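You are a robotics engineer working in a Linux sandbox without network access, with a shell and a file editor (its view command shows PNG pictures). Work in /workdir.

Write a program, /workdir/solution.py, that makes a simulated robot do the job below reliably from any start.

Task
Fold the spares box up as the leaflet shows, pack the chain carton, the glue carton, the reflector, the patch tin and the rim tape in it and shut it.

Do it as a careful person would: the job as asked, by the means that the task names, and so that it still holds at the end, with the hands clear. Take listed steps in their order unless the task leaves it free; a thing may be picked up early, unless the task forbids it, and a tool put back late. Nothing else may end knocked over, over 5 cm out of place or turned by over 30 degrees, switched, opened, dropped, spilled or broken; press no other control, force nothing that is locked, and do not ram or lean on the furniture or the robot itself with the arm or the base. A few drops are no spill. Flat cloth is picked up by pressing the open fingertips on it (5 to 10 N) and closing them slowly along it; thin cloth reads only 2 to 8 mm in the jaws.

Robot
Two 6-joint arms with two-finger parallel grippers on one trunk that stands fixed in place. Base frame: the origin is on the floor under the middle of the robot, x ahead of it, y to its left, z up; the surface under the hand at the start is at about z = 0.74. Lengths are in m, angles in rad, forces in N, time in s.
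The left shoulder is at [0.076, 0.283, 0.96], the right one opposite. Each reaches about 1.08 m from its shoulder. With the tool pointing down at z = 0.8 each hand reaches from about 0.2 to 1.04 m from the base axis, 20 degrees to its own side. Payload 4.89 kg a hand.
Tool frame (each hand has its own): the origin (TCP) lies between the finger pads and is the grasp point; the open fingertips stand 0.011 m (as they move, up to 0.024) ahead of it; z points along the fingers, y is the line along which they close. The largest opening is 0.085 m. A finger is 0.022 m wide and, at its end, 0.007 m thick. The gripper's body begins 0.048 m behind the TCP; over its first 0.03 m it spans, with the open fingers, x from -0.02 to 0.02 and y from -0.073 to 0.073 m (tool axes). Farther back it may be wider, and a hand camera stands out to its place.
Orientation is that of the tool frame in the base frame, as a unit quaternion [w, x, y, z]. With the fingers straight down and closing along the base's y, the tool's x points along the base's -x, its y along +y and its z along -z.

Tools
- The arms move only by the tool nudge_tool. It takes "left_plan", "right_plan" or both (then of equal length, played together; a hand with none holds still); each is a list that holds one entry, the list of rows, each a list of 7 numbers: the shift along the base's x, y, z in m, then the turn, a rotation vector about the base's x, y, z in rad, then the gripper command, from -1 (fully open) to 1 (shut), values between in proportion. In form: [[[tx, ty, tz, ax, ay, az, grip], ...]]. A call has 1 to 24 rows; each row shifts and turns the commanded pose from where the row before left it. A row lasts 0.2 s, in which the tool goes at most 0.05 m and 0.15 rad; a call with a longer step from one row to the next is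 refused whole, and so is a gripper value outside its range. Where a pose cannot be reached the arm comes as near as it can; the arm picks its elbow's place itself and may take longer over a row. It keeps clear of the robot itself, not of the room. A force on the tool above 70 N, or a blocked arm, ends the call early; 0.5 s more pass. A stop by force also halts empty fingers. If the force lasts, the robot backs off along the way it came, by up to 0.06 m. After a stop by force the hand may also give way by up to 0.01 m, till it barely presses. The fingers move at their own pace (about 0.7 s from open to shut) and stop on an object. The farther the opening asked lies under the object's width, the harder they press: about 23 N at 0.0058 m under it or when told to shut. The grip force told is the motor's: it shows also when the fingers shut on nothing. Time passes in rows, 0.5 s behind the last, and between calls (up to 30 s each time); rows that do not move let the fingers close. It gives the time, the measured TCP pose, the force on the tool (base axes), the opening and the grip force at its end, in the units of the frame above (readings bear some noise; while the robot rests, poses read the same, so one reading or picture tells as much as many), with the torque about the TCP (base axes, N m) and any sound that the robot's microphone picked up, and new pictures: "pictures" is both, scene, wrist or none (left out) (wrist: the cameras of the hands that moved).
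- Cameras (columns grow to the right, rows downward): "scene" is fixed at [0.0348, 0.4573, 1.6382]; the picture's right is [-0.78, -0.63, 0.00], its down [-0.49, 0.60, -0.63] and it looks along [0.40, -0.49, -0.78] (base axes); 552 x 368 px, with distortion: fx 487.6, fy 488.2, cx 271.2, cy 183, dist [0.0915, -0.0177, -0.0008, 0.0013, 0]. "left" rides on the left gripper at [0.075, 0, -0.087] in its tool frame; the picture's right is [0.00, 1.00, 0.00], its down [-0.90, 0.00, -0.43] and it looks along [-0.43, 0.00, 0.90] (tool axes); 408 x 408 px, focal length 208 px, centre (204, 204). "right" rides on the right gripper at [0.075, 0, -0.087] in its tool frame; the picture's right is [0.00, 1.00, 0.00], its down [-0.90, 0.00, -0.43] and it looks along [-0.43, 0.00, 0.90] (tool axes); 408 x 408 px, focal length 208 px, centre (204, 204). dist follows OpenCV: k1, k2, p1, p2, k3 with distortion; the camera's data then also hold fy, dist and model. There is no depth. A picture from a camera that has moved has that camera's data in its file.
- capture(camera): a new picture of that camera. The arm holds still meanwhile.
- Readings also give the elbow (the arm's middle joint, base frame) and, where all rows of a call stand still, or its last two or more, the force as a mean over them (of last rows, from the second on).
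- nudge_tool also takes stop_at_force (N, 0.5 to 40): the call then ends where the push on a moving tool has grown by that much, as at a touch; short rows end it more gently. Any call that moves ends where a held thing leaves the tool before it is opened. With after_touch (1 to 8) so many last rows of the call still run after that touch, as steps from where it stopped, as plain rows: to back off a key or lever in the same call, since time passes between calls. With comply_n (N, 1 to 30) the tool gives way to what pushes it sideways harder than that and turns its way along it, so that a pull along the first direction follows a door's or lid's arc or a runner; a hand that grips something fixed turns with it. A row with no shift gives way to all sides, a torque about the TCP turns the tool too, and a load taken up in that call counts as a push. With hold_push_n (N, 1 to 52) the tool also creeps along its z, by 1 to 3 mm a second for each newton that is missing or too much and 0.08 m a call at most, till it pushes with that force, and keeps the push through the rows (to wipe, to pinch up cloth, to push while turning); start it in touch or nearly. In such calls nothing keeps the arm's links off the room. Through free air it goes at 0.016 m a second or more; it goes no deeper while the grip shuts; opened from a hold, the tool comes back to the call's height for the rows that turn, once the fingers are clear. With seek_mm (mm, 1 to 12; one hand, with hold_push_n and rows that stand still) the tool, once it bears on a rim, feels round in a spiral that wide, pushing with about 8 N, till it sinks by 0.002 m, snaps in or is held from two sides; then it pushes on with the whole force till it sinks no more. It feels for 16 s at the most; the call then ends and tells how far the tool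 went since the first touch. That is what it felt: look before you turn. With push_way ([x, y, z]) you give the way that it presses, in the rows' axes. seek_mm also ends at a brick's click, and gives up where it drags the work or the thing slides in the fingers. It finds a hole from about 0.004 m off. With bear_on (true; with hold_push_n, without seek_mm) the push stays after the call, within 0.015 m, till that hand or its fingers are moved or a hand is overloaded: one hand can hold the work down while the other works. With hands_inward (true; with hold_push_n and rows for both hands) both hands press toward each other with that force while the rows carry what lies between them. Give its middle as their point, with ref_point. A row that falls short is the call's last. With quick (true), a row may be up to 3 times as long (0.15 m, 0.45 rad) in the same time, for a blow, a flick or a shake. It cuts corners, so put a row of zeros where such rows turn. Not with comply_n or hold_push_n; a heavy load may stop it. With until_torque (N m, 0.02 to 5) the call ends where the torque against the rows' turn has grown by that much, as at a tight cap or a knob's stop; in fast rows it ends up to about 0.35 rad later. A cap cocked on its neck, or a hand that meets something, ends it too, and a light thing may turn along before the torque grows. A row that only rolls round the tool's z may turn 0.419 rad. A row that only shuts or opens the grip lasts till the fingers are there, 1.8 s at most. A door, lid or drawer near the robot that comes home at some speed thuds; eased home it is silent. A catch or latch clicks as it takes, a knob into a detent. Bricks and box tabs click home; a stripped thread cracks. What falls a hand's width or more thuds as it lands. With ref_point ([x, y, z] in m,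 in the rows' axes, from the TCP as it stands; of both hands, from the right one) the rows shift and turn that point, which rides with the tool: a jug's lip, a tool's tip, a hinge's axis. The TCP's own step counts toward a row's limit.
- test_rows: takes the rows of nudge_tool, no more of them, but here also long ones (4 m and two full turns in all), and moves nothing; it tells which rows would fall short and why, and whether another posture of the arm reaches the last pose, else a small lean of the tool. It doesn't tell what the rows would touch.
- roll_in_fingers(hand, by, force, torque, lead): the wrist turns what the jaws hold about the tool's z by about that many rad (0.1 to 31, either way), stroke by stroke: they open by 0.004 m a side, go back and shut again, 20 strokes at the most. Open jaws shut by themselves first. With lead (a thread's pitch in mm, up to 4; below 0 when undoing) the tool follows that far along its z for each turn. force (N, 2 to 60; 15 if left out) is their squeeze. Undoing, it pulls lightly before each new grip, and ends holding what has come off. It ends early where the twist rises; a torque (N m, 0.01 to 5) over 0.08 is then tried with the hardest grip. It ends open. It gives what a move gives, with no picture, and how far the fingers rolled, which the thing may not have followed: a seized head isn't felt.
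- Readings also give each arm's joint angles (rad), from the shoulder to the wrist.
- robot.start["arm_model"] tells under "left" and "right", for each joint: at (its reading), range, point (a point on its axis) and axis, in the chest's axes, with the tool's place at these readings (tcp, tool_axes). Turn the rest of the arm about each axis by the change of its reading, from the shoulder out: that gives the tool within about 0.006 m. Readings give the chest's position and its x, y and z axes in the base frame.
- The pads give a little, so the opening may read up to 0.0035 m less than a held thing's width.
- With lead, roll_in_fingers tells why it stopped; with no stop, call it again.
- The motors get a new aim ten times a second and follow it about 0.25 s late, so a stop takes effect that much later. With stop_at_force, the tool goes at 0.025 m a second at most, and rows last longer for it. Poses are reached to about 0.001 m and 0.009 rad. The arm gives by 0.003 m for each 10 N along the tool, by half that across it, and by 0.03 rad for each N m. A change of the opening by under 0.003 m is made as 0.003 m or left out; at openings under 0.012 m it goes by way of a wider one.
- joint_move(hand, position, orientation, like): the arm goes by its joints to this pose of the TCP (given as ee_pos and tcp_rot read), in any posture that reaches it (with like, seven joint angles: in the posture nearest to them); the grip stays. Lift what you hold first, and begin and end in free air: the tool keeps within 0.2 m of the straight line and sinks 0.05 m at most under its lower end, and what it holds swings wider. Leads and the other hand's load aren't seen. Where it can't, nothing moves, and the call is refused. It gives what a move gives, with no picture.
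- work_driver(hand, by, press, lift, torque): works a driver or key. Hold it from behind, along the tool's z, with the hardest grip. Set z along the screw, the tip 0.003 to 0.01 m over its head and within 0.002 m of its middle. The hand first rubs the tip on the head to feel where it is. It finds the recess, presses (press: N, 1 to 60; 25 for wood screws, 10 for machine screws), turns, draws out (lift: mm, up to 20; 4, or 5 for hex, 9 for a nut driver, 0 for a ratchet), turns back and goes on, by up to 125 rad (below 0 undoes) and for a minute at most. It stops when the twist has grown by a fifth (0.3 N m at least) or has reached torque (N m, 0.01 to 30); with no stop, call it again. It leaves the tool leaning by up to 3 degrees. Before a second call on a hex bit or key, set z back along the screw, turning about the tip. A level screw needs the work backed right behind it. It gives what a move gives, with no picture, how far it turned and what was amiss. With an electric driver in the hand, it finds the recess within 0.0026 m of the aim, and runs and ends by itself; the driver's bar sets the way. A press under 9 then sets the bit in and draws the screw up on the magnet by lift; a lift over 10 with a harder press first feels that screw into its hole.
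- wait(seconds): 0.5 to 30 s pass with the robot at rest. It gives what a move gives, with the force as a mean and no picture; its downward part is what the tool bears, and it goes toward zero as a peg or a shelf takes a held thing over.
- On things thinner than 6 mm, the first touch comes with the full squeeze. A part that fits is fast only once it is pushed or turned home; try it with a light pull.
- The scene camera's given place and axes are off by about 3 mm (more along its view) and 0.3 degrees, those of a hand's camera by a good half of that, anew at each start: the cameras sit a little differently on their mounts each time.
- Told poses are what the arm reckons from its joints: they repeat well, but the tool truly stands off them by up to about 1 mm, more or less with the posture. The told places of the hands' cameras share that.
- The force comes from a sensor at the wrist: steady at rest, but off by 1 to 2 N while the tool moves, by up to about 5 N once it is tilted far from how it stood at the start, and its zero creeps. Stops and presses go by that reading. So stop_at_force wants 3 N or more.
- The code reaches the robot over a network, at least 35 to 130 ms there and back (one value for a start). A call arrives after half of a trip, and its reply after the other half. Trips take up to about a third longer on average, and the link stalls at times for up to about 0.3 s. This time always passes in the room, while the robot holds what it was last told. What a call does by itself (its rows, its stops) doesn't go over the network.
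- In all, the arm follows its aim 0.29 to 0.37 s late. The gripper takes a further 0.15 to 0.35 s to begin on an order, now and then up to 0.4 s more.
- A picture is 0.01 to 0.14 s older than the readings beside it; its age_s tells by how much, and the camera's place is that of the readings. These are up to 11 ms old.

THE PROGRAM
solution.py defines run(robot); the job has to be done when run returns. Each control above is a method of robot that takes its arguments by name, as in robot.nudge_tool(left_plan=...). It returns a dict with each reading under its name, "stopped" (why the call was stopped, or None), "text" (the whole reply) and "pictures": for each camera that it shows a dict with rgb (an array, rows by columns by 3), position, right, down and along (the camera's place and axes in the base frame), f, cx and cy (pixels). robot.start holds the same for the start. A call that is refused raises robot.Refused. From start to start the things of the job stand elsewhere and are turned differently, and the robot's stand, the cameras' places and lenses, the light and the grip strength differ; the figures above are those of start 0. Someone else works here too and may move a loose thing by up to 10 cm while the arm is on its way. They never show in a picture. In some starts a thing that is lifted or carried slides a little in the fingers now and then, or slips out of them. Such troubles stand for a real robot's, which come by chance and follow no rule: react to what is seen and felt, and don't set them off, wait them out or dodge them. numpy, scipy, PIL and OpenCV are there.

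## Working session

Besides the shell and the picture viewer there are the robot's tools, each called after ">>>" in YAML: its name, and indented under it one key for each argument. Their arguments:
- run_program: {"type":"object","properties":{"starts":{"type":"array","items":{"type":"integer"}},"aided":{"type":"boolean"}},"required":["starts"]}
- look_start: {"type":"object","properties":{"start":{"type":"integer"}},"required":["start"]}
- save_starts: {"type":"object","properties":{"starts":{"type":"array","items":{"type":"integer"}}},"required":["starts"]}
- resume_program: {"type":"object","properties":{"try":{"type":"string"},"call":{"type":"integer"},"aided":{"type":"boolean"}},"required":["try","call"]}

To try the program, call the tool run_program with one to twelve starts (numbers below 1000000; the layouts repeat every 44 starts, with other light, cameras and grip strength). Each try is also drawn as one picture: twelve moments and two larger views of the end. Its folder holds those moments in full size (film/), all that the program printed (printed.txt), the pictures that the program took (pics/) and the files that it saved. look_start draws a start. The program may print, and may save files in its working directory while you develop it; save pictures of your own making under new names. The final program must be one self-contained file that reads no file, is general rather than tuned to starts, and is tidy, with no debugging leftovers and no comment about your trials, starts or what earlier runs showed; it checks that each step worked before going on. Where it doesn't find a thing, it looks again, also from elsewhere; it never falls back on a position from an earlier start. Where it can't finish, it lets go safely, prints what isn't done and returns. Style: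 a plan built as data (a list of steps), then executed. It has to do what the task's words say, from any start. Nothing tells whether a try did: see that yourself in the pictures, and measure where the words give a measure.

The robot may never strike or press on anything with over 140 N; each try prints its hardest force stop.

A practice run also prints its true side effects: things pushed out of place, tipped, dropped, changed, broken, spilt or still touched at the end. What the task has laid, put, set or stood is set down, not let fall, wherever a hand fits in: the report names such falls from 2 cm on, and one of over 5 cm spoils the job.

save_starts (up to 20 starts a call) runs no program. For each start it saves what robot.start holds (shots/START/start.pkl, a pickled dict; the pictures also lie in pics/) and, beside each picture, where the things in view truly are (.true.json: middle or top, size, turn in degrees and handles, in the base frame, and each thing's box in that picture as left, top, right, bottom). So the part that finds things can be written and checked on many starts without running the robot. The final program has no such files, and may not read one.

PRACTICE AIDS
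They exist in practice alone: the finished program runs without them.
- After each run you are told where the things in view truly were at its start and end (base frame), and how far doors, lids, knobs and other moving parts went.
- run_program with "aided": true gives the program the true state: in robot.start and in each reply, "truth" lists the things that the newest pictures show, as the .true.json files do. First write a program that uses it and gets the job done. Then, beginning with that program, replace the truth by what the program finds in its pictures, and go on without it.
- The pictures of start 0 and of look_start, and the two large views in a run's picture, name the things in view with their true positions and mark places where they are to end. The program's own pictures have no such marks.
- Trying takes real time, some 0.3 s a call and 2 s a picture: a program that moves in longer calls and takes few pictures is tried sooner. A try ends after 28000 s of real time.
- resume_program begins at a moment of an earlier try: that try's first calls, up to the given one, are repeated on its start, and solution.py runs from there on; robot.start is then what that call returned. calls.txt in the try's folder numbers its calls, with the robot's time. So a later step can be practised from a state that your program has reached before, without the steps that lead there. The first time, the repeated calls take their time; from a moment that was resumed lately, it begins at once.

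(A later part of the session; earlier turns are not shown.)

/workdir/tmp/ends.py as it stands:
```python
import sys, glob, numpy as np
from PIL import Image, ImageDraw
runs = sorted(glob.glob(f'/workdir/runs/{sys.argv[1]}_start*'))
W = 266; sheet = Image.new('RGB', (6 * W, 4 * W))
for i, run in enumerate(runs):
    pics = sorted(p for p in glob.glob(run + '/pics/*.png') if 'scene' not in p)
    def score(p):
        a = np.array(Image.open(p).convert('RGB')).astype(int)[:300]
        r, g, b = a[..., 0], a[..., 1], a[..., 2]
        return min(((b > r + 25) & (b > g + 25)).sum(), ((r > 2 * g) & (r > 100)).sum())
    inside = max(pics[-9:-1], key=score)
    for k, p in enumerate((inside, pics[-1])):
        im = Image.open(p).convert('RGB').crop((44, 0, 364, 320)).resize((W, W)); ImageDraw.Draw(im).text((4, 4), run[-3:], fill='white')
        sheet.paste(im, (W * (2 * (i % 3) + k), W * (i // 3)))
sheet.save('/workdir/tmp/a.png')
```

View /workdir/tmp/a.png

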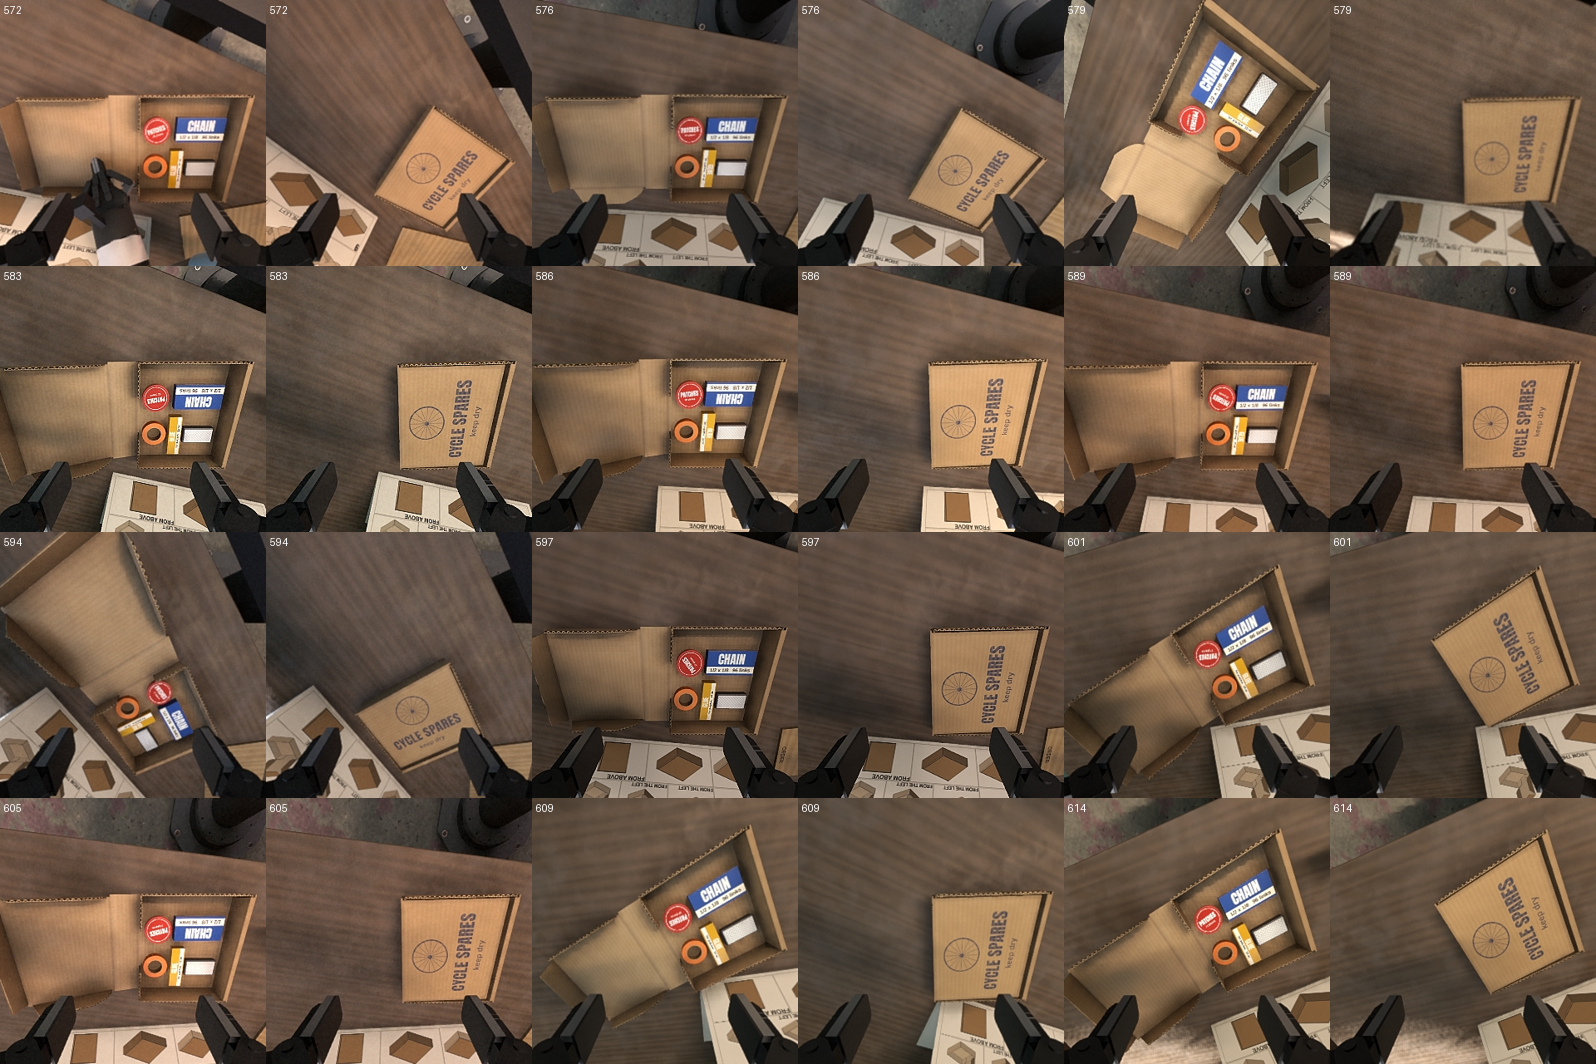

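>>> run_program:
  starts: [617,621,624,628,631,634,639,644,648,650,652,654]
  aided: false

```text
start 617: the program ran to its end; ended at 1500 s after 640 calls; force stops 0; side effects: none; picture: runs/070_start617/film.png
truly, at the start (base frame, m): spares box middle [0.41, -0.248, 0.741], turned -163.0 degrees; chain carton middle [0.627, 0.124, 0.76], turned -91.0 degrees; spares box inside top [0.411, -0.249, 0.743], turned -163.0 degrees; glue carton middle [0.557, 0.125, 0.759], turned -98.0 degrees; reflector middle [0.497, 0.175, 0.758], turned -89.0 degrees; patch tin middle [0.472, 0.09, 0.758], turned -84.0 degrees; rim tape middle [0.418, 0.169, 0.757], turned -94.0 degrees; spares board middle [0.516, 0.132, 0.744], turned -94.0 degrees; spares box left side middle [0.533, -0.211, 0.741], turned to 0.0 degrees (shut 90.0, open 0.0); box leaflet middle [0.743, -0.275, 0.873], turned -89.0 degrees; spares box left front ear middle [0.499, -0.098, 0.741], turned to -0.0 degrees (shut 90.0, open 0.0); spares box left back ear middle [0.567, -0.323, 0.741], turned to 0.0 degrees (shut 90.0, open 0.0); spares box front wall middle [0.376, -0.134, 0.741], turned to -0.0 degrees (shut 90.0, open 0.0); spares box wall top middle [0.367, -0.106, 0.741], turned to -0.0 degrees (shut 90.0, open 0.0); spares box back wall middle [0.444, -0.361, 0.741], turned to -0.0 degrees (shut 90.0, open 0.0); spares box inner wall middle [0.359, -0.078, 0.741], turned to -0.0 degrees (shut 90.0, open 0.0)
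truly, at the end (base frame, m): spares box middle [0.465, -0.341, 0.741], turned -168.0 degrees; spares box inside top [0.466, -0.342, 0.743], turned -168.0 degrees; spares box right back ear middle [0.412, -0.442, 0.768], turned to 89.6 degrees (shut 90.0, open 0.0); spares box back wall middle [0.484, -0.431, 0.768], turned to 87.8 degrees (shut 90.0, open 0.0); spares box right lid wing middle [0.371, -0.364, 0.77], turned to 89.8 degrees (shut 90.0, open 0.0); spares box right side middle [0.366, -0.361, 0.768], turned to 89.7 degrees (shut 90.0, open 0.0); spares box lid middle [0.467, -0.347, 0.791], turned to 94.4 degrees (shut 90.0, open 0.0); spares box right front ear middle [0.377, -0.268, 0.768], turned to 89.6 degrees (shut 90.0, open 0.0)
truly, parts that move: spares box left side turns from 90 (shut) to 0 (open) degrees: 0 at the start, 0 to 156.2 on the way, 89.9 at the end; spares box left front ear turns from 90 (shut) to 0 (open) degrees: -0 at the start, -63 to 164 on the way, 89.6 at the end; spares box left back ear turns from 90 (shut) to 0 (open) degrees: 0 at the start, -63 to 163.4 on the way, 89.5 at the end; spares box front wall turns from 90 (shut) to 0 (open) degrees: -0 at the start, -0.1 to 90.6 on the way, 89.5 at the end; spares box wall top turns from 90 (shut) to 0 (open) degrees: -0 at the start, -0.2 to 88.9 on the way, 87.4 at the end; spares box back wall turns from 90 (shut) to 0 (open) degrees: -0 at the start, -0.1 to 88.9 on the way, 87.8 at the end; spares box inner wall turns from 90 (shut) to 0 (open) degrees: -0 at the start, -0 to 125.5 on the way, 91.8 at the end; spares box right lid wing turns from 90 (shut) to 0 (open) degrees: 0 at the start, 0 to 156.7 on the way, 89.8 at the end
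The box is folded, packed and shut.

start 621: the program ran to its end; ended at 1328 s after 588 calls; force stops 0; side effects: none; picture: runs/070_start621/film.png
truly, at the start (base frame, m): spares box middle [0.4, -0.154, 0.741], turned -159.0 degrees; chain carton middle [0.556, 0.269, 0.76], turned -95.0 degrees; spares box inside top [0.4, -0.156, 0.743], turned -159.0 degrees; glue carton middle [0.486, 0.275, 0.759], turned -102.0 degrees; reflector middle [0.43, 0.33, 0.758], turned -93.0 degrees; patch tin middle [0.399, 0.247, 0.758], turned -88.0 degrees; rim tape middle [0.351, 0.33, 0.757], turned -98.0 degrees; box leaflet middle [0.749, -0.153, 0.873], turned -82.0 degrees; spares box left side middle [0.52, -0.109, 0.741], turned to 0.0 degrees (shut 90.0, open 0.0); spares box left front ear middle [0.478, 0.001, 0.741], turned to -0.0 degrees (shut 90.0, open 0.0); spares box left back ear middle [0.561, -0.219, 0.741], turned to 0.0 degrees (shut 90.0, open 0.0); spares board middle [0.445, 0.286, 0.744], turned -98.0 degrees; spares box front wall middle [0.358, -0.044, 0.741], turned to -0.0 degrees (shut 90.0, open 0.0); spares box wall top middle [0.348, -0.016, 0.741], turned to -0.0 degrees (shut 90.0, open 0.0); spares box back wall middle [0.441, -0.265, 0.741], turned to -0.0 degrees (shut 90.0, open 0.0); spares box inner wall middle [0.337, 0.012, 0.741], turned to -0.0 degrees (shut 90.0, open 0.0)
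truly, at the end (base frame, m): spares box middle [0.424, -0.094, 0.741], turned -174.0 degrees; chain carton middle [0.381, -0.076, 0.754], turned 97.0 degrees; spares box inside top [0.424, -0.096, 0.743], turned -174.0 degrees; glue carton middle [0.467, -0.1, 0.753], turned 7.0 degrees; reflector middle [0.461, -0.049, 0.752], turned 96.0 degrees; patch tin middle [0.391, -0.152, 0.752], turned 100.0 degrees; rim tape middle [0.468, -0.144, 0.751], turned 101.0 degrees; spares board middle [0.445, 0.286, 0.744], turned -98.0 degrees
truly, parts that move: spares box left side turns from 90 (shut) to 0 (open) degrees: 0 at the start, 0 to 157.3 on the way, 89.7 at the end; spares box left front ear turns from 90 (shut) to 0 (open) degrees: -0 at the start, -66.8 to 162.9 on the way, 89.6 at the end; spares box left back ear turns from 90 (shut) to 0 (open) degrees: 0 at the start, -66.7 to 163.7 on the way, 89.5 at the end; spares box front wall turns from 90 (shut) to 0 (open) degrees: -0 at the start, -0.1 to 90.6 on the way, 89.5 at the end; spares box wall top turns from 90 (shut) to 0 (open) degrees: -0 at the start, -0.2 to 87.9 on the way, 87 at the end; spares box back wall turns from 90 (shut) to 0 (open) degrees: -0 at the start, -0.1 to 88.4 on the way, 87.7 at the end; spares box inner wall turns from 90 (shut) to 0 (open) degrees: -0 at the start, -0 to 130.7 on the way, 92.2 at the end; spares box right lid wing turns from 90 (shut) to 0 (open) degrees: 0 at the start, 0 to 155 on the way, 89.4 at the end
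The box is folded, packed and shut.

start 624: the program ran to its end; ended at 1358 s after 574 calls; force stops 0; side effects: none; picture: runs/070_start624/film.png
truly, at the start (base frame, m): spares box middle [0.479, -0.218, 0.741], turned -163.0 degrees; chain carton middle [0.738, 0.183, 0.76], turned -87.0 degrees; spares box inside top [0.48, -0.22, 0.743], turned -163.0 degrees; glue carton middle [0.668, 0.179, 0.759], turned -94.0 degrees; reflector middle [0.604, 0.225, 0.758], turned -85.0 degrees; patch tin middle [0.585, 0.138, 0.758], turned -80.0 degrees; rim tape middle [0.526, 0.213, 0.757], turned -90.0 degrees; box leaflet middle [0.79, -0.196, 0.873], turned -84.0 degrees; spares box left side middle [0.601, -0.18, 0.741], turned to 0.0 degrees (shut 90.0, open 0.0); spares box left back ear middle [0.637, -0.292, 0.741], turned to 0.0 degrees (shut 90.0, open 0.0); spares box left front ear middle [0.566, -0.068, 0.741], turned to -0.0 degrees (shut 90.0, open 0.0); spares box back wall middle [0.515, -0.331, 0.741], turned to -0.0 degrees (shut 90.0, open 0.0); spares box left lid wing middle [0.662, -0.407, 0.741], turned to 0.0 degrees (shut 90.0, open 0.0); spares box front wall middle [0.444, -0.106, 0.741], turned to -0.0 degrees (shut 90.0, open 0.0); spares board middle [0.626, 0.183, 0.744], turned -90.0 degrees; spares box wall top middle [0.435, -0.077, 0.741], turned to -0.0 degrees (shut 90.0, open 0.0)
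truly, at the end (base frame, m): spares box middle [0.482, -0.222, 0.741], turned -167.0 degrees; chain carton middle [0.437, -0.207, 0.754], turned -77.0 degrees; spares box inside top [0.483, -0.224, 0.743], turned -167.0 degrees; glue carton middle [0.525, -0.221, 0.753], turned -167.0 degrees; reflector middle [0.514, -0.172, 0.752], turned -77.0 degrees; patch tin middle [0.455, -0.281, 0.752], turned -68.0 degrees; rim tape middle [0.532, -0.266, 0.751], turned -78.0 degrees; spares box right back ear middle [0.431, -0.324, 0.768], turned to 89.7 degrees (shut 90.0, open 0.0)
truly, parts that move: spares box left side turns from 90 (shut) to 0 (open) degrees: 0 at the start, 0 to 157.2 on the way, 90 at the end; spares box left back ear turns from 90 (shut) to 0 (open) degrees: 0 at the start, -66.4 to 164.2 on the way, 89.5 at the end; spares box left front ear turns from 90 (shut) to 0 (open) degrees: -0 at the start, -66.4 to 162.6 on the way, 89.6 at the end; spares box back wall turns from 90 (shut) to 0 (open) degrees: -0 at the start, -0.1 to 87.7 on the way, 87.7 at the end; spares box left lid wing turns from 90 (shut) to 0 (open) degrees: 0 at the start, 0 to 157.7 on the way, 91.3 at the end; spares box front wall turns from 90 (shut) to 0 (open) degrees: -0 at the start, -0.2 to 90.6 on the way, 89.5 at the end; spares box wall top turns from 90 (shut) to 0 (open) degrees: -0 at the start, -0.3 to 88.8 on the way, 86.7 at the end; spares box inner wall turns from 90 (shut) to 0 (open) degrees: -0 at the start, -0 to 126.9 on the way, 92.5 at the end
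The box is folded, packed and shut.

start 628: the program ran to its end; ended at 1321 s after 573 calls; force stops 0; side effects: none; picture: runs/070_start628/film.png
truly, at the start (base frame, m): spares box middle [0.453, -0.111, 0.741], turned 178.0 degrees; chain carton middle [0.452, 0.411, 0.76], turned -14.0 degrees; spares box inside top [0.453, -0.113, 0.743], turned 178.0 degrees; glue carton middle [0.436, 0.343, 0.759], turned -21.0 degrees; reflector middle [0.373, 0.295, 0.758], turned -12.0 degrees; patch tin middle [0.452, 0.253, 0.758], turned -7.0 degrees; rim tape middle [0.362, 0.217, 0.757], turned -17.0 degrees; box leaflet middle [0.724, -0.024, 0.873], turned -84.0 degrees; spares board middle [0.42, 0.304, 0.744], turned -17.0 degrees; spares box left front ear middle [0.586, 0.001, 0.741], turned to -0.0 degrees (shut 90.0, open 0.0); spares box front wall middle [0.458, 0.007, 0.741], turned to -0.0 degrees (shut 90.0, open 0.0); spares box wall top middle [0.459, 0.037, 0.741], turned to -0.0 degrees (shut 90.0, open 0.0); spares box inner wall middle [0.46, 0.066, 0.741], turned to -0.0 degrees (shut 90.0, open 0.0); spares box left side middle [0.581, -0.116, 0.741], turned to 0.0 degrees (shut 90.0, open 0.0); spares box right front ear middle [0.33, 0.011, 0.741], turned to -0.0 degrees (shut 90.0, open 0.0); spares box left back ear middle [0.576, -0.234, 0.741], turned to 0.0 degrees (shut 90.0, open 0.0)
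truly, at the end (base frame, m): spares box middle [0.452, -0.116, 0.741], turned -165.0 degrees; chain carton middle [0.407, -0.1, 0.754], turned -76.0 degrees; spares box inside top [0.452, -0.118, 0.743], turned -165.0 degrees; glue carton middle [0.497, -0.116, 0.753], turned -166.0 degrees; reflector middle [0.483, -0.066, 0.752], turned 105.0 degrees; patch tin middle [0.428, -0.176, 0.752], turned -57.0 degrees; rim tape middle [0.503, -0.16, 0.751], turned -82.0 degrees; spares board middle [0.42, 0.304, 0.744], turned -17.0 degrees
truly, parts that move: spares box left front ear turns from 90 (shut) to 0 (open) degrees: -0 at the start, -63.4 to 162.2 on the way, 89.6 at the end; spares box front wall turns from 90 (shut) to 0 (open) degrees: -0 at the start, -0.1 to 90.6 on the way, 89.5 at the end; spares box wall top turns from 90 (shut) to 0 (open) degrees: -0 at the start, -0.1 to 86.6 on the way, 85.7 at the end; spares box inner wall turns from 90 (shut) to 0 (open) degrees: -0 at the start, -0 to 126.7 on the way, 93.5 at the end; spares box left side turns from 90 (shut) to 0 (open) degrees: 0 at the start, 0 to 156.3 on the way, 89.6 at the end; spares box right front ear turns from 90 (shut) to 0 (open) degrees: -0 at the start, -68.1 to 163.7 on the way, 89.6 at the end; spares box left back ear turns from 90 (shut) to 0 (open) degrees: 0 at the start, -63.3 to 163.2 on the way, 89.5 at the end; spares box lid flap turns from 90 (shut) to 0 (open) degrees: 0 at the start, 0 to 122.6 on the way, 85.6 at the end
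The box is folded, packed and shut.

start 631: the program ran to its end; ended at 1359 s after 593 calls; force stops 0; side effects: none; picture: runs/070_start631/film.png
truly, at the start (base frame, m): spares box middle [0.485, -0.085, 0.741], turned -180.0 degrees; chain carton middle [0.53, 0.238, 0.76], turned 73.0 degrees; spares box inside top [0.485, -0.087, 0.743], turned -180.0 degrees; glue carton middle [0.597, 0.218, 0.759], turned 66.0 degrees; reflector middle [0.641, 0.153, 0.758], turned 75.0 degrees; patch tin middle [0.688, 0.228, 0.758], turned 80.0 degrees; rim tape middle [0.719, 0.137, 0.757], turned 70.0 degrees; box leaflet middle [0.765, -0.17, 0.873], turned -90.0 degrees; spares box left side middle [0.613, -0.084, 0.741], turned to 0.0 degrees (shut 90.0, open 0.0); spares box left back ear middle [0.614, -0.202, 0.741], turned to 0.0 degrees (shut 90.0, open 0.0); spares box left front ear middle [0.612, 0.033, 0.741], turned to -0.0 degrees (shut 90.0, open 0.0); spares board middle [0.635, 0.2, 0.744], turned 70.0 degrees; spares box back wall middle [0.486, -0.204, 0.741], turned to -0.0 degrees (shut 90.0, open 0.0); spares box left lid wing middle [0.605, -0.319, 0.741], turned to 0.0 degrees (shut 90.0, open 0.0); spares box inner wall middle [0.484, 0.092, 0.741], turned to -0.0 degrees (shut 90.0, open 0.0); spares box front wall middle [0.484, 0.033, 0.741], turned to -0.0 degrees (shut 90.0, open 0.0)
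truly, at the end (base frame, m): spares box middle [0.442, -0.089, 0.741], turned -166.0 degrees; chain carton middle [0.398, -0.075, 0.754], turned -75.0 degrees; spares box inside top [0.442, -0.09, 0.743], turned -166.0 degrees; glue carton middle [0.486, -0.087, 0.753], turned -166.0 degrees; reflector middle [0.473, -0.037, 0.752], turned -76.0 degrees; patch tin middle [0.419, -0.148, 0.752], turned -78.0 degrees; rim tape middle [0.494, -0.132, 0.751], turned -53.0 degrees
truly, parts that move: spares box left side turns from 90 (shut) to 0 (open) degrees: 0 at the start, 0 to 154.5 on the way, 89.7 at the end; spares box left back ear turns from 90 (shut) to 0 (open) degrees: 0 at the start, -57.5 to 164.5 on the way, 89.8 at the end; spares box left front ear turns from 90 (shut) to 0 (open) degrees: -0 at the start, -57.5 to 163.3 on the way, 89.6 at the end; spares box back wall turns from 90 (shut) to 0 (open) degrees: -0 at the start, -0.1 to 88.4 on the way, 87.9 at the end; spares box left lid wing turns from 90 (shut) to 0 (open) degrees: 0 at the start, 0 to 157.1 on the way, 90.6 at the end; spares box inner wall turns from 90 (shut) to 0 (open) degrees: -0 at the start, -0 to 123.5 on the way, 93.1 at the end; spares box front wall turns from 90 (shut) to 0 (open) degrees: -0 at the start, -0.1 to 90.5 on the way, 89.5 at the end; spares box lid turns from 90 (shut) to 0 (open) degrees: 0 at the start, -0.1 to 94.3 on the way, 94.3 at the end
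The box is folded, packed and shut.

start 634: the program ran to its end; ended at 1340 s after 573 calls; force stops 0; side effects: none; picture: runs/070_start634/film.png
truly, at the start (base frame, m): spares box middle [0.553, -0.1, 0.741], turned 169.0 degrees; chain carton middle [0.703, 0.17, 0.76], turned -115.0 degrees; spares box inside top [0.552, -0.102, 0.743], turned 169.0 degrees; glue carton middle [0.639, 0.199, 0.759], turned -122.0 degrees; reflector middle [0.604, 0.269, 0.758], turned -113.0 degrees; patch tin middle [0.547, 0.201, 0.758], turned -108.0 degrees; rim tape middle [0.529, 0.295, 0.757], turned -118.0 degrees; spares board middle [0.604, 0.222, 0.744], turned -118.0 degrees; spares box back wall middle [0.531, -0.216, 0.741], turned to -0.0 degrees (shut 90.0, open 0.0); spares box right side middle [0.427, -0.076, 0.741], turned to 0.0 degrees (shut 90.0, open 0.0); spares box left side middle [0.679, -0.124, 0.741], turned to 0.0 degrees (shut 90.0, open 0.0); spares box front wall middle [0.575, 0.016, 0.741], turned to -0.0 degrees (shut 90.0, open 0.0); spares box wall top middle [0.58, 0.045, 0.741], turned to -0.0 degrees (shut 90.0, open 0.0); spares box right back ear middle [0.405, -0.192, 0.741], turned to 0.0 degrees (shut 90.0, open 0.0); spares box left back ear middle [0.657, -0.24, 0.741], turned to 0.0 degrees (shut 90.0, open 0.0); spares box right front ear middle [0.449, 0.039, 0.741], turned to -0.0 degrees (shut 90.0, open 0.0)
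truly, at the end (base frame, m): spares box middle [0.552, -0.102, 0.741], turned 171.0 degrees; chain carton middle [0.514, -0.071, 0.754], turned -98.0 degrees; spares box inside top [0.551, -0.104, 0.743], turned 171.0 degrees; glue carton middle [0.591, -0.117, 0.753], turned 171.0 degrees; patch tin middle [0.506, -0.146, 0.752], turned 68.0 degrees
truly, parts that move: spares box back wall turns from 90 (shut) to 0 (open) degrees: -0 at the start, -0.1 to 89.5 on the way, 87.8 at the end; spares box right side turns from 90 (shut) to 0 (open) degrees: 0 at the start, 0 to 157.8 on the way, 89.6 at the end; spares box left side turns from 90 (shut) to 0 (open) degrees: 0 at the start, 0 to 151.4 on the way, 89.6 at the end; spares box front wall turns from 90 (shut) to 0 (open) degrees: -0 at the start, -0.1 to 90.5 on the way, 89.5 at the end; spares box wall top turns from 90 (shut) to 0 (open) degrees: -0 at the start, -0.3 to 86.1 on the way, 85.4 at the end; spares box right back ear turns from 90 (shut) to 0 (open) degrees: 0 at the start, -68.3 to 165 on the way, 90.2 at the end; spares box left back ear turns from 90 (shut) to 0 (open) degrees: 0 at the start, -46.4 to 162.3 on the way, 90.3 at the end; spares box right front ear turns from 90 (shut) to 0 (open) degrees: -0 at the start, -68.3 to 164.1 on the way, 89.6 at the end
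Trying again, as the chain carton slipped out of the fingers.
The box is folded, packed and shut.

start 639: the program ran to its end; ended at 1412 s after 603 calls; force stops 0; side effects: none; picture: runs/070_start639/film.png
truly, at the start (base frame, m): spares box middle [0.509, -0.221, 0.741], turned 157.0 degrees; chain carton middle [0.588, 0.228, 0.76], turned 61.0 degrees; spares box inside top [0.508, -0.223, 0.743], turned 157.0 degrees; glue carton middle [0.649, 0.194, 0.759], turned 54.0 degrees; reflector middle [0.679, 0.121, 0.758], turned 63.0 degrees; patch tin middle [0.741, 0.184, 0.758], turned 68.0 degrees; rim tape middle [0.751, 0.089, 0.757], turned 58.0 degrees; spares board middle [0.683, 0.168, 0.744], turned 58.0 degrees; spares box left side middle [0.626, -0.272, 0.741], turned to -0.0 degrees (shut 90.0, open 0.0); spares box back wall middle [0.462, -0.33, 0.741], turned to -0.0 degrees (shut 90.0, open 0.0); spares box left back ear middle [0.579, -0.38, 0.741], turned to 0.0 degrees (shut 90.0, open 0.0); spares box front wall middle [0.556, -0.113, 0.741], turned to -0.0 degrees (shut 90.0, open 0.0); spares box left front ear middle [0.673, -0.164, 0.741], turned to -0.0 degrees (shut 90.0, open 0.0); box leaflet middle [0.81, -0.22, 0.873], turned -91.0 degrees; spares box wall top middle [0.568, -0.085, 0.741], turned to -0.0 degrees (shut 90.0, open 0.0); spares box right side middle [0.391, -0.17, 0.741], turned to 0.0 degrees (shut 90.0, open 0.0)
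truly, at the end (base frame, m): spares box middle [0.518, -0.23, 0.741], turned -178.0 degrees; chain carton middle [0.476, -0.208, 0.754], turned 92.0 degrees; glue carton middle [0.559, -0.238, 0.753], turned 2.0 degrees; reflector middle [0.558, -0.187, 0.752], turned -88.0 degrees; patch tin middle [0.481, -0.283, 0.752], turned -84.0 degrees; spares box right back ear middle [0.449, -0.321, 0.768], turned to 89.5 degrees (shut 90.0, open 0.0)
truly, parts that move: spares box left side turns from 90 (shut) to 0 (open) degrees: -0 at the start, -0 to 157.5 on the way, 89.7 at the end; spares box back wall turns from 90 (shut) to 0 (open) degrees: -0 at the start, -0.1 to 88.9 on the way, 87.7 at the end; spares box left back ear turns from 90 (shut) to 0 (open) degrees: 0 at the start, -67.3 to 164.7 on the way, 89.7 at the end; spares box front wall turns from 90 (shut) to 0 (open) degrees: -0 at the start, -0.1 to 90.5 on the way, 89.5 at the end; spares box left front ear turns from 90 (shut) to 0 (open) degrees: -0 at the start, -67.4 to 160.8 on the way, 89.6 at the end; spares box wall top turns from 90 (shut) to 0 (open) degrees: -0 at the start, -0.1 to 87.7 on the way, 86.2 at the end; spares box right side turns from 90 (shut) to 0 (open) degrees: 0 at the start, 0 to 157.5 on the way, 89.7 at the end; spares box lid flap turns from 90 (shut) to 0 (open) degrees: 0 at the start, 0 to 123.5 on the way, 85.4 at the end
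The box is folded, packed and shut.

start 644: the program ran to its end; ended at 1455 s after 616 calls; force stops 0; side effects: none; picture: runs/070_start644/film.png
truly, at the start (base frame, m): spares box middle [0.401, -0.049, 0.741], turned -174.0 degrees; chain carton middle [0.499, 0.233, 0.76], turned -151.0 degrees; spares box inside top [0.401, -0.051, 0.743], turned -174.0 degrees; glue carton middle [0.465, 0.294, 0.759], turned -158.0 degrees; reflector middle [0.478, 0.372, 0.758], turned -149.0 degrees; patch tin middle [0.392, 0.35, 0.758], turned -144.0 degrees; rim tape middle [0.433, 0.437, 0.757], turned -154.0 degrees; box leaflet middle [0.691, -0.068, 0.873], turned -85.0 degrees; spares board middle [0.45, 0.334, 0.744], turned -154.0 degrees; spares box left side middle [0.529, -0.036, 0.741], turned to 0.0 degrees (shut 90.0, open 0.0); spares box left front ear middle [0.516, 0.081, 0.741], turned to -0.0 degrees (shut 90.0, open 0.0); spares box left back ear middle [0.541, -0.153, 0.741], turned to 0.0 degrees (shut 90.0, open 0.0); spares box front wall middle [0.389, 0.068, 0.741], turned to -0.0 degrees (shut 90.0, open 0.0); spares box wall top middle [0.386, 0.098, 0.741], turned to -0.0 degrees (shut 90.0, open 0.0); spares box back wall middle [0.413, -0.167, 0.741], turned to -0.0 degrees (shut 90.0, open 0.0); spares box inner wall middle [0.383, 0.127, 0.741], turned to -0.0 degrees (shut 90.0, open 0.0)
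truly, at the end (base frame, m): spares box middle [0.399, -0.052, 0.741], turned -158.0 degrees; chain carton middle [0.354, -0.044, 0.754], turned -68.0 degrees; spares box inside top [0.4, -0.054, 0.743], turned -158.0 degrees; glue carton middle [0.444, -0.044, 0.753], turned 22.0 degrees; reflector middle [0.424, 0.003, 0.752], turned -68.0 degrees; patch tin middle [0.384, -0.114, 0.752], turned -37.0 degrees; rim tape middle [0.454, -0.086, 0.751], turned 78.0 degrees; spares board middle [0.45, 0.334, 0.744], turned -154.0 degrees
truly, parts that move: spares box left side turns from 90 (shut) to 0 (open) degrees: 0 at the start, 0 to 157.1 on the way, 89.7 at the end; spares box left front ear turns from 90 (shut) to 0 (open) degrees: -0 at the start, -66.2 to 163.7 on the way, 89.6 at the end; spares box left back ear turns from 90 (shut) to 0 (open) degrees: 0 at the start, -66.1 to 164.3 on the way, 89.7 at the end; spares box front wall turns from 90 (shut) to 0 (open) degrees: -0 at the start, -0.1 to 90.5 on the way, 89.5 at the end; spares box wall top turns from 90 (shut) to 0 (open) degrees: -0 at the start, -0.2 to 87.9 on the way, 87.1 at the end; spares box back wall turns from 90 (shut) to 0 (open) degrees: -0 at the start, -1.2 to 88.3 on the way, 87.8 at the end; spares box inner wall turns from 90 (shut) to 0 (open) degrees: -0 at the start, -0 to 128.8 on the way, 92.1 at the end; spares box lid flap turns from 90 (shut) to 0 (open) degrees: 0 at the start, -0.6 to 123.9 on the way, 85.4 at the end
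Trying again, as the fingers do not get round the patch tin.
The box is folded, packed and shut.

start 648: the program ran to its end; ended at 1359 s after 596 calls; force stops 0; side effects: none; picture: runs/070_start648/film.png
truly, at the start (base frame, m): spares box middle [0.4, -0.153, 0.741], turned 179.0 degrees; chain carton middle [0.481, 0.247, 0.76], turned 80.0 degrees; spares box inside top [0.4, -0.154, 0.743], turned 179.0 degrees; glue carton middle [0.55, 0.235, 0.759], turned 73.0 degrees; reflector middle [0.602, 0.177, 0.758], turned 82.0 degrees; patch tin middle [0.639, 0.257, 0.758], turned 87.0 degrees; rim tape middle [0.681, 0.171, 0.757], turned 77.0 degrees; box leaflet middle [0.711, -0.142, 0.873], turned -102.0 degrees; spares box left side middle [0.528, -0.154, 0.741], turned to 0.0 degrees (shut 90.0, open 0.0); spares box left front ear middle [0.529, -0.037, 0.741], turned to -0.0 degrees (shut 90.0, open 0.0); spares box left back ear middle [0.526, -0.272, 0.741], turned to 0.0 degrees (shut 90.0, open 0.0); spares box front wall middle [0.401, -0.034, 0.741], turned to -0.0 degrees (shut 90.0, open 0.0); spares board middle [0.59, 0.222, 0.744], turned 77.0 degrees; spares box wall top middle [0.401, -0.005, 0.741], turned to -0.0 degrees (shut 90.0, open 0.0); spares box back wall middle [0.398, -0.271, 0.741], turned to -0.0 degrees (shut 90.0, open 0.0); spares box inner wall middle [0.402, 0.025, 0.741], turned to -0.0 degrees (shut 90.0, open 0.0)
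truly, at the end (base frame, m): spares box middle [0.434, -0.008, 0.741], turned 164.0 degrees; chain carton middle [0.404, 0.027, 0.754], turned -106.0 degrees; spares box inside top [0.433, -0.009, 0.743], turned 164.0 degrees; glue carton middle [0.476, -0.03, 0.753], turned 163.0 degrees; reflector middle [0.489, 0.02, 0.752], turned -107.0 degrees; patch tin middle [0.384, -0.045, 0.752], turned -100.0 degrees; rim tape middle [0.457, -0.071, 0.751], turned -160.0 degrees
truly, parts that move: spares box left side turns from 90 (shut) to 0 (open) degrees: 0 at the start, 0 to 156.9 on the way, 90 at the end; spares box left front ear turns from 90 (shut) to 0 (open) degrees: -0 at the start, -65.3 to 164 on the way, 89.6 at the end; spares box left back ear turns from 90 (shut) to 0 (open) degrees: 0 at the start, -65.2 to 163.2 on the way, 89.5 at the end; spares box front wall turns from 90 (shut) to 0 (open) degrees: -0 at the start, -0.1 to 90.5 on the way, 89.5 at the end; spares box wall top turns from 90 (shut) to 0 (open) degrees: -0 at the start, -0 to 86 on the way, 84.7 at the end; spares box back wall turns from 90 (shut) to 0 (open) degrees: -0 at the start, -0.1 to 89.4 on the way, 87.7 at the end; spares box inner wall turns from 90 (shut) to 0 (open) degrees: -0 at the start, -0 to 129.5 on the way, 94.5 at the end; spares box lid flap turns from 90 (shut) to 0 (open) degrees: 0 at the start, 0 to 122.7 on the way, 85.4 at the end
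The box is folded, packed and shut.

start 650: the program ran to its end; ended at 1449 s after 635 calls; force stops 0; side effects: none; picture: runs/070_start650/film.png
truly, at the start (base frame, m): spares box middle [0.347, -0.215, 0.741], turned -163.0 degrees; chain carton middle [0.456, 0.087, 0.76], turned -175.0 degrees; spares box inside top [0.347, -0.217, 0.743], turned -163.0 degrees; glue carton middle [0.449, 0.156, 0.759], turned 178.0 degrees; reflector middle [0.492, 0.222, 0.758], turned -173.0 degrees; patch tin middle [0.405, 0.237, 0.758], turned -168.0 degrees; rim tape middle [0.477, 0.3, 0.757], turned -178.0 degrees; box leaflet middle [0.676, -0.178, 0.873], turned -85.0 degrees; spares box left back ear middle [0.503, -0.291, 0.741], turned to 0.0 degrees (shut 90.0, open 0.0); spares box left lid wing middle [0.527, -0.406, 0.741], turned to 0.0 degrees (shut 90.0, open 0.0); spares box left side middle [0.469, -0.179, 0.741], turned to 0.0 degrees (shut 90.0, open 0.0); spares box back wall middle [0.381, -0.329, 0.741], turned to -0.0 degrees (shut 90.0, open 0.0); spares box lid middle [0.413, -0.437, 0.741], turned to 0.0 degrees (shut 90.0, open 0.0); spares box left front ear middle [0.435, -0.066, 0.741], turned to -0.0 degrees (shut 90.0, open 0.0); spares board middle [0.451, 0.199, 0.744], turned -178.0 degrees; spares box lid flap middle [0.445, -0.541, 0.741], turned to 0.0 degrees (shut 90.0, open 0.0)
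truly, at the end (base frame, m): spares box middle [0.45, -0.321, 0.741], turned -169.0 degrees; spares box inside top [0.45, -0.323, 0.743], turned -169.0 degrees; spares box right back ear middle [0.396, -0.422, 0.768], turned to 89.7 degrees (shut 90.0, open 0.0); spares box back wall middle [0.467, -0.412, 0.768], turned to 87.8 degrees (shut 90.0, open 0.0); spares box right lid wing middle [0.355, -0.344, 0.77], turned to 89.8 degrees (shut 90.0, open 0.0); spares box right side middle [0.35, -0.341, 0.768], turned to 89.7 degrees (shut 90.0, open 0.0); spares box lid middle [0.451, -0.328, 0.791], turned to 94.4 degrees (shut 90.0, open 0.0); spares board middle [0.451, 0.198, 0.744], turned -178.0 degrees
truly, parts that move: spares box left back ear turns from 90 (shut) to 0 (open) degrees: 0 at the start, -64 to 162.7 on the way, 89.5 at the end; spares box left lid wing turns from 90 (shut) to 0 (open) degrees: 0 at the start, 0 to 158.9 on the way, 92 at the end; spares box left side turns from 90 (shut) to 0 (open) degrees: 0 at the start, 0 to 156.5 on the way, 89.7 at the end; spares box back wall turns from 90 (shut) to 0 (open) degrees: -0 at the start, -0.1 to 88.3 on the way, 87.8 at the end; spares box lid turns from 90 (shut) to 0 (open) degrees: 0 at the start, 0 to 94.4 on the way, 94.4 at the end; spares box left front ear turns from 90 (shut) to 0 (open) degrees: -0 at the start, -64.1 to 163.1 on the way, 89.6 at the end; spares box lid flap turns from 90 (shut) to 0 (open) degrees: 0 at the start, -0.3 to 124 on the way, 85.4 at the end; spares box right lid wing turns from 90 (shut) to 0 (open) degrees: 0 at the start, 0 to 157.7 on the way, 89.8 at the end
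Trying again, as the reflector is not between the fingers.
The box is folded, packed and shut.

start 652: the program ran to its end; ended at 1410 s after 612 calls; force stops 0; side effects: none; picture: runs/070_start652/film.png
truly, at the start (base frame, m): spares box middle [0.516, -0.098, 0.741], turned 167.0 degrees; chain carton middle [0.42, 0.257, 0.76], turned 72.0 degrees; spares box inside top [0.515, -0.1, 0.743], turned 167.0 degrees; glue carton middle [0.487, 0.236, 0.759], turned 65.0 degrees; reflector middle [0.53, 0.171, 0.758], turned 74.0 degrees; patch tin middle [0.578, 0.246, 0.758], turned 79.0 degrees; rim tape middle [0.607, 0.155, 0.757], turned 69.0 degrees; spares board middle [0.524, 0.218, 0.744], turned 69.0 degrees; spares box left side middle [0.64, -0.127, 0.741], turned to 0.0 degrees (shut 90.0, open 0.0); spares box front wall middle [0.542, 0.017, 0.741], turned to -0.0 degrees (shut 90.0, open 0.0); box leaflet middle [0.794, -0.156, 0.873], turned -93.0 degrees; spares box back wall middle [0.489, -0.213, 0.741], turned to -0.0 degrees (shut 90.0, open 0.0); spares box wall top middle [0.549, 0.046, 0.741], turned to -0.0 degrees (shut 90.0, open 0.0); spares box left front ear middle [0.667, -0.013, 0.741], turned to -0.0 degrees (shut 90.0, open 0.0); spares box left back ear middle [0.614, -0.242, 0.741], turned to 0.0 degrees (shut 90.0, open 0.0); spares box right side middle [0.391, -0.069, 0.741], turned to 0.0 degrees (shut 90.0, open 0.0)
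truly, at the end (base frame, m): spares box middle [0.527, -0.105, 0.741], turned 168.0 degrees; chain carton middle [0.495, -0.075, 0.754], turned 78.0 degrees; spares box inside top [0.527, -0.106, 0.743], turned 168.0 degrees; glue carton middle [0.568, -0.124, 0.753], turned -12.0 degrees; reflector middle [0.577, -0.075, 0.752], turned -102.0 degrees; patch tin middle [0.48, -0.148, 0.752], turned -94.0 degrees; rim tape middle [0.554, -0.167, 0.751], turned -110.0 degrees; spares board middle [0.524, 0.218, 0.744], turned 69.0 degrees
truly, parts that move: spares box left side turns from 90 (shut) to 0 (open) degrees: 0 at the start, 0 to 156.7 on the way, 89.6 at the end; spares box front wall turns from 90 (shut) to 0 (open) degrees: -0 at the start, -0.1 to 90.5 on the way, 89.5 at the end; spares box back wall turns from 90 (shut) to 0 (open) degrees: -0 at the start, -0.1 to 88.8 on the way, 87.7 at the end; spares box wall top turns from 90 (shut) to 0 (open) degrees: -0 at the start, -0.3 to 86.4 on the way, 85.6 at the end; spares box left front ear turns from 90 (shut) to 0 (open) degrees: -0 at the start, -64.7 to 166 on the way, 89.6 at the end; spares box left back ear turns from 90 (shut) to 0 (open) degrees: 0 at the start, -64.7 to 162.4 on the way, 89.5 at the end; spares box right side turns from 90 (shut) to 0 (open) degrees: 0 at the start, 0 to 157.7 on the way, 89.9 at the end; spares box inner wall turns from 90 (shut) to 0 (open) degrees: -0 at the start, -0 to 123.9 on the way, 93.6 at the end
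Trying again, as the fingers do not get round the glue carton.
The box is folded, packed and shut.

start 654: the program ran to its end; ended at 1341 s after 602 calls; force stops 0; side effects: none; picture: runs/070_start654/film.png
truly, at the start (base frame, m): spares box middle [0.355, -0.115, 0.741], turned -165.0 degrees; chain carton middle [0.344, 0.187, 0.76], turned -171.0 degrees; spares box inside top [0.356, -0.117, 0.743], turned -165.0 degrees; glue carton middle [0.333, 0.256, 0.759], turned -178.0 degrees; reflector middle [0.371, 0.325, 0.758], turned -169.0 degrees; patch tin middle [0.283, 0.333, 0.758], turned -164.0 degrees; rim tape middle [0.351, 0.401, 0.757], turned -174.0 degrees; box leaflet middle [0.681, -0.039, 0.873], turned -77.0 degrees; spares box left side middle [0.479, -0.081, 0.741], turned to 0.0 degrees (shut 90.0, open 0.0); spares box left front ear middle [0.448, 0.032, 0.741], turned to -0.0 degrees (shut 90.0, open 0.0); spares box left back ear middle [0.51, -0.195, 0.741], turned to 0.0 degrees (shut 90.0, open 0.0); spares board middle [0.332, 0.298, 0.744], turned -174.0 degrees; spares box front wall middle [0.324, -0.001, 0.741], turned to -0.0 degrees (shut 90.0, open 0.0); spares box wall top middle [0.316, 0.028, 0.741], turned to -0.0 degrees (shut 90.0, open 0.0); spares box back wall middle [0.386, -0.229, 0.741], turned to -0.0 degrees (shut 90.0, open 0.0); spares box inner wall middle [0.309, 0.056, 0.741], turned to -0.0 degrees (shut 90.0, open 0.0)
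truly, at the end (base frame, m): spares box middle [0.414, -0.107, 0.741], turned -160.0 degrees; chain carton middle [0.369, -0.093, 0.754], turned 111.0 degrees; spares box inside top [0.415, -0.109, 0.743], turned -160.0 degrees; glue carton middle [0.459, -0.099, 0.753], turned 21.0 degrees; reflector middle [0.442, -0.053, 0.752], turned -69.0 degrees; patch tin middle [0.398, -0.168, 0.752], turned 121.0 degrees; rim tape middle [0.471, -0.142, 0.751], turned 112.0 degrees; spares board middle [0.332, 0.298, 0.744], turned -174.0 degrees
truly, parts that move: spares box left side turns from 90 (shut) to 0 (open) degrees: 0 at the start, 0 to 156.5 on the way, 89.7 at the end; spares box left front ear turns from 90 (shut) to 0 (open) degrees: -0 at the start, -64.1 to 163.8 on the way, 89.6 at the end; spares box left back ear turns from 90 (shut) to 0 (open) degrees: 0 at the start, -64.1 to 164.9 on the way, 89.5 at the end; spares box front wall turns from 90 (shut) to 0 (open) degrees: -0 at the start, -0.1 to 90.6 on the way, 89.5 at the end; spares box wall top turns from 90 (shut) to 0 (open) degrees: -0 at the start, -0.1 to 88.6 on the way, 87 at the end; spares box back wall turns from 90 (shut) to 0 (open) degrees: -0 at the start, -0.3 to 88.7 on the way, 87.7 at the end; spares box inner wall turns from 90 (shut) to 0 (open) degrees: -0 at the start, -0 to 127.9 on the way, 92.2 at the end; spares box lid flap turns from 90 (shut) to 0 (open) degrees: 0 at the start, -0.5 to 123.6 on the way, 85.5 at the end
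The box is folded, packed and shut.
```

```bash
cd /workdir
python3 tmp/ends.py 070; cmp solution.py final_v3.py && cmp solution.py runs/070_start654/solution.py && echo same; grep -nE "open\(|pickle|json|truth|log\(|start [0-9]|TODO|trial" solution.py; grep -n "^import\|^from" solution.py; for s in 069_start586 069_start597 070_start634; do grep -n -iE "left the tool|thud" runs/$s/calls.txt | head -3; done
```

```text
same
555:        self.logs = np.log(cv2.GaussianBlur(rgb, (0, 0), 0.7) + 6)
7:import re
8:from collections import Counter, namedtuple
9:from contextlib import suppress
10:from copy import deepcopy
11:from functools import lru_cache
12:from itertools import product
14:import cv2
15:import numpy as np
16:from scipy.spatial.distance import cdist
17:from scipy.spatial.transform import Rotation
```

View /workdir/tmp/a.png

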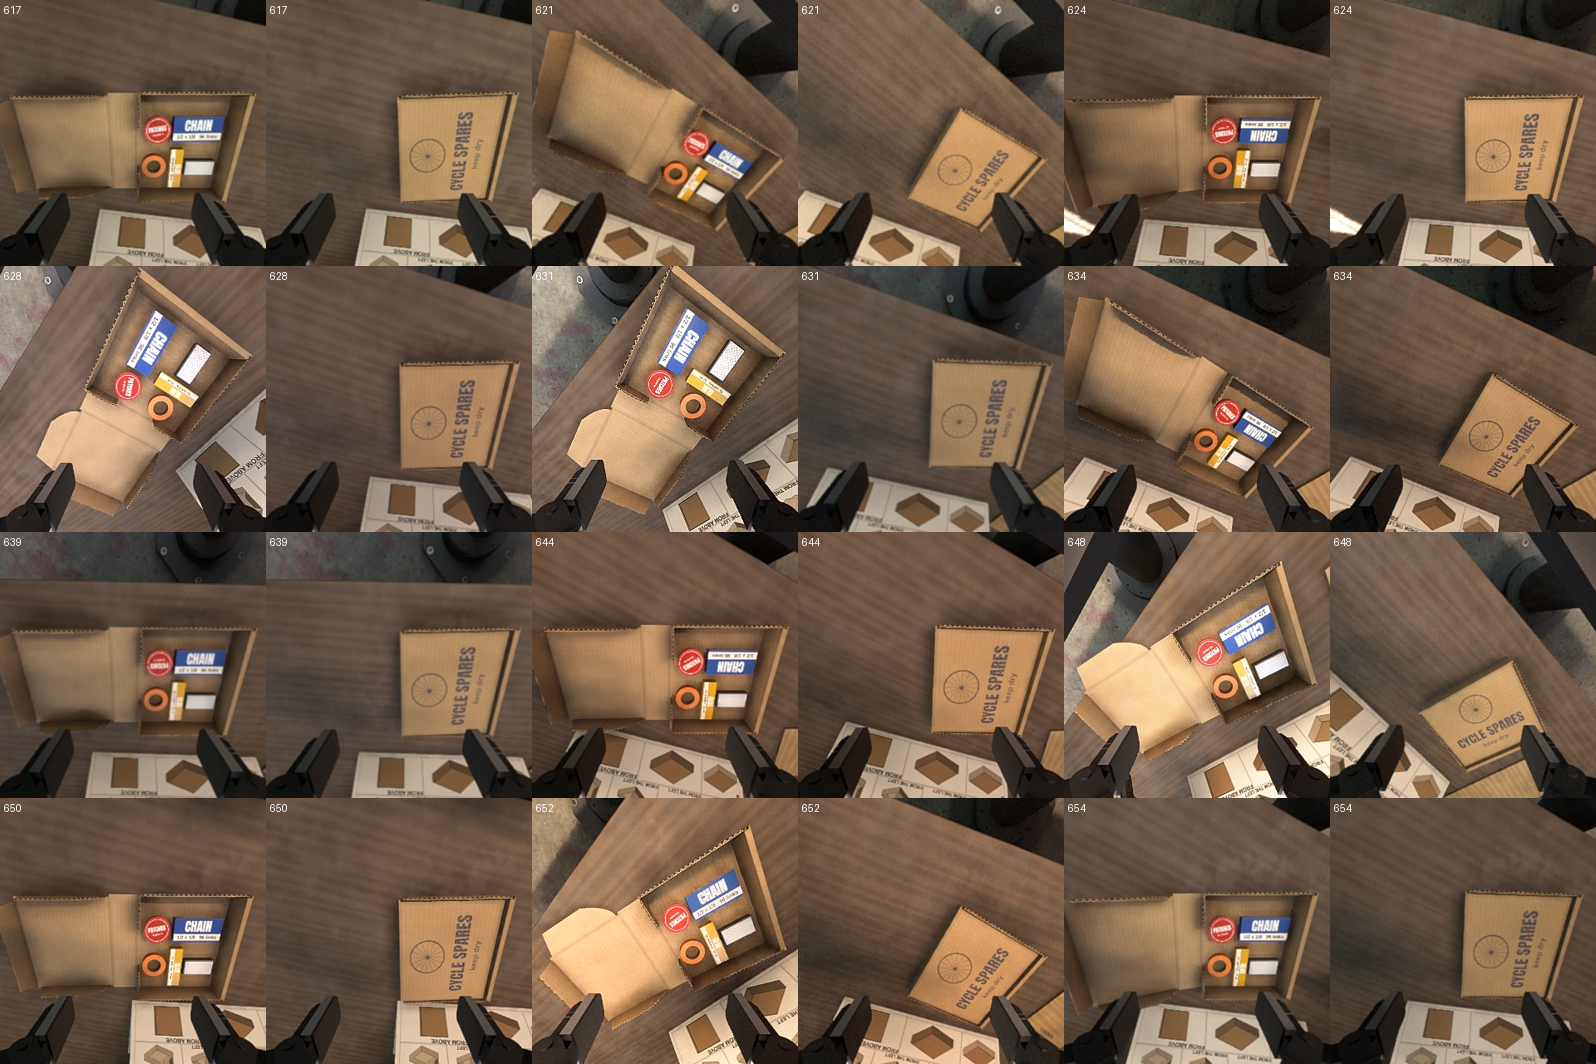

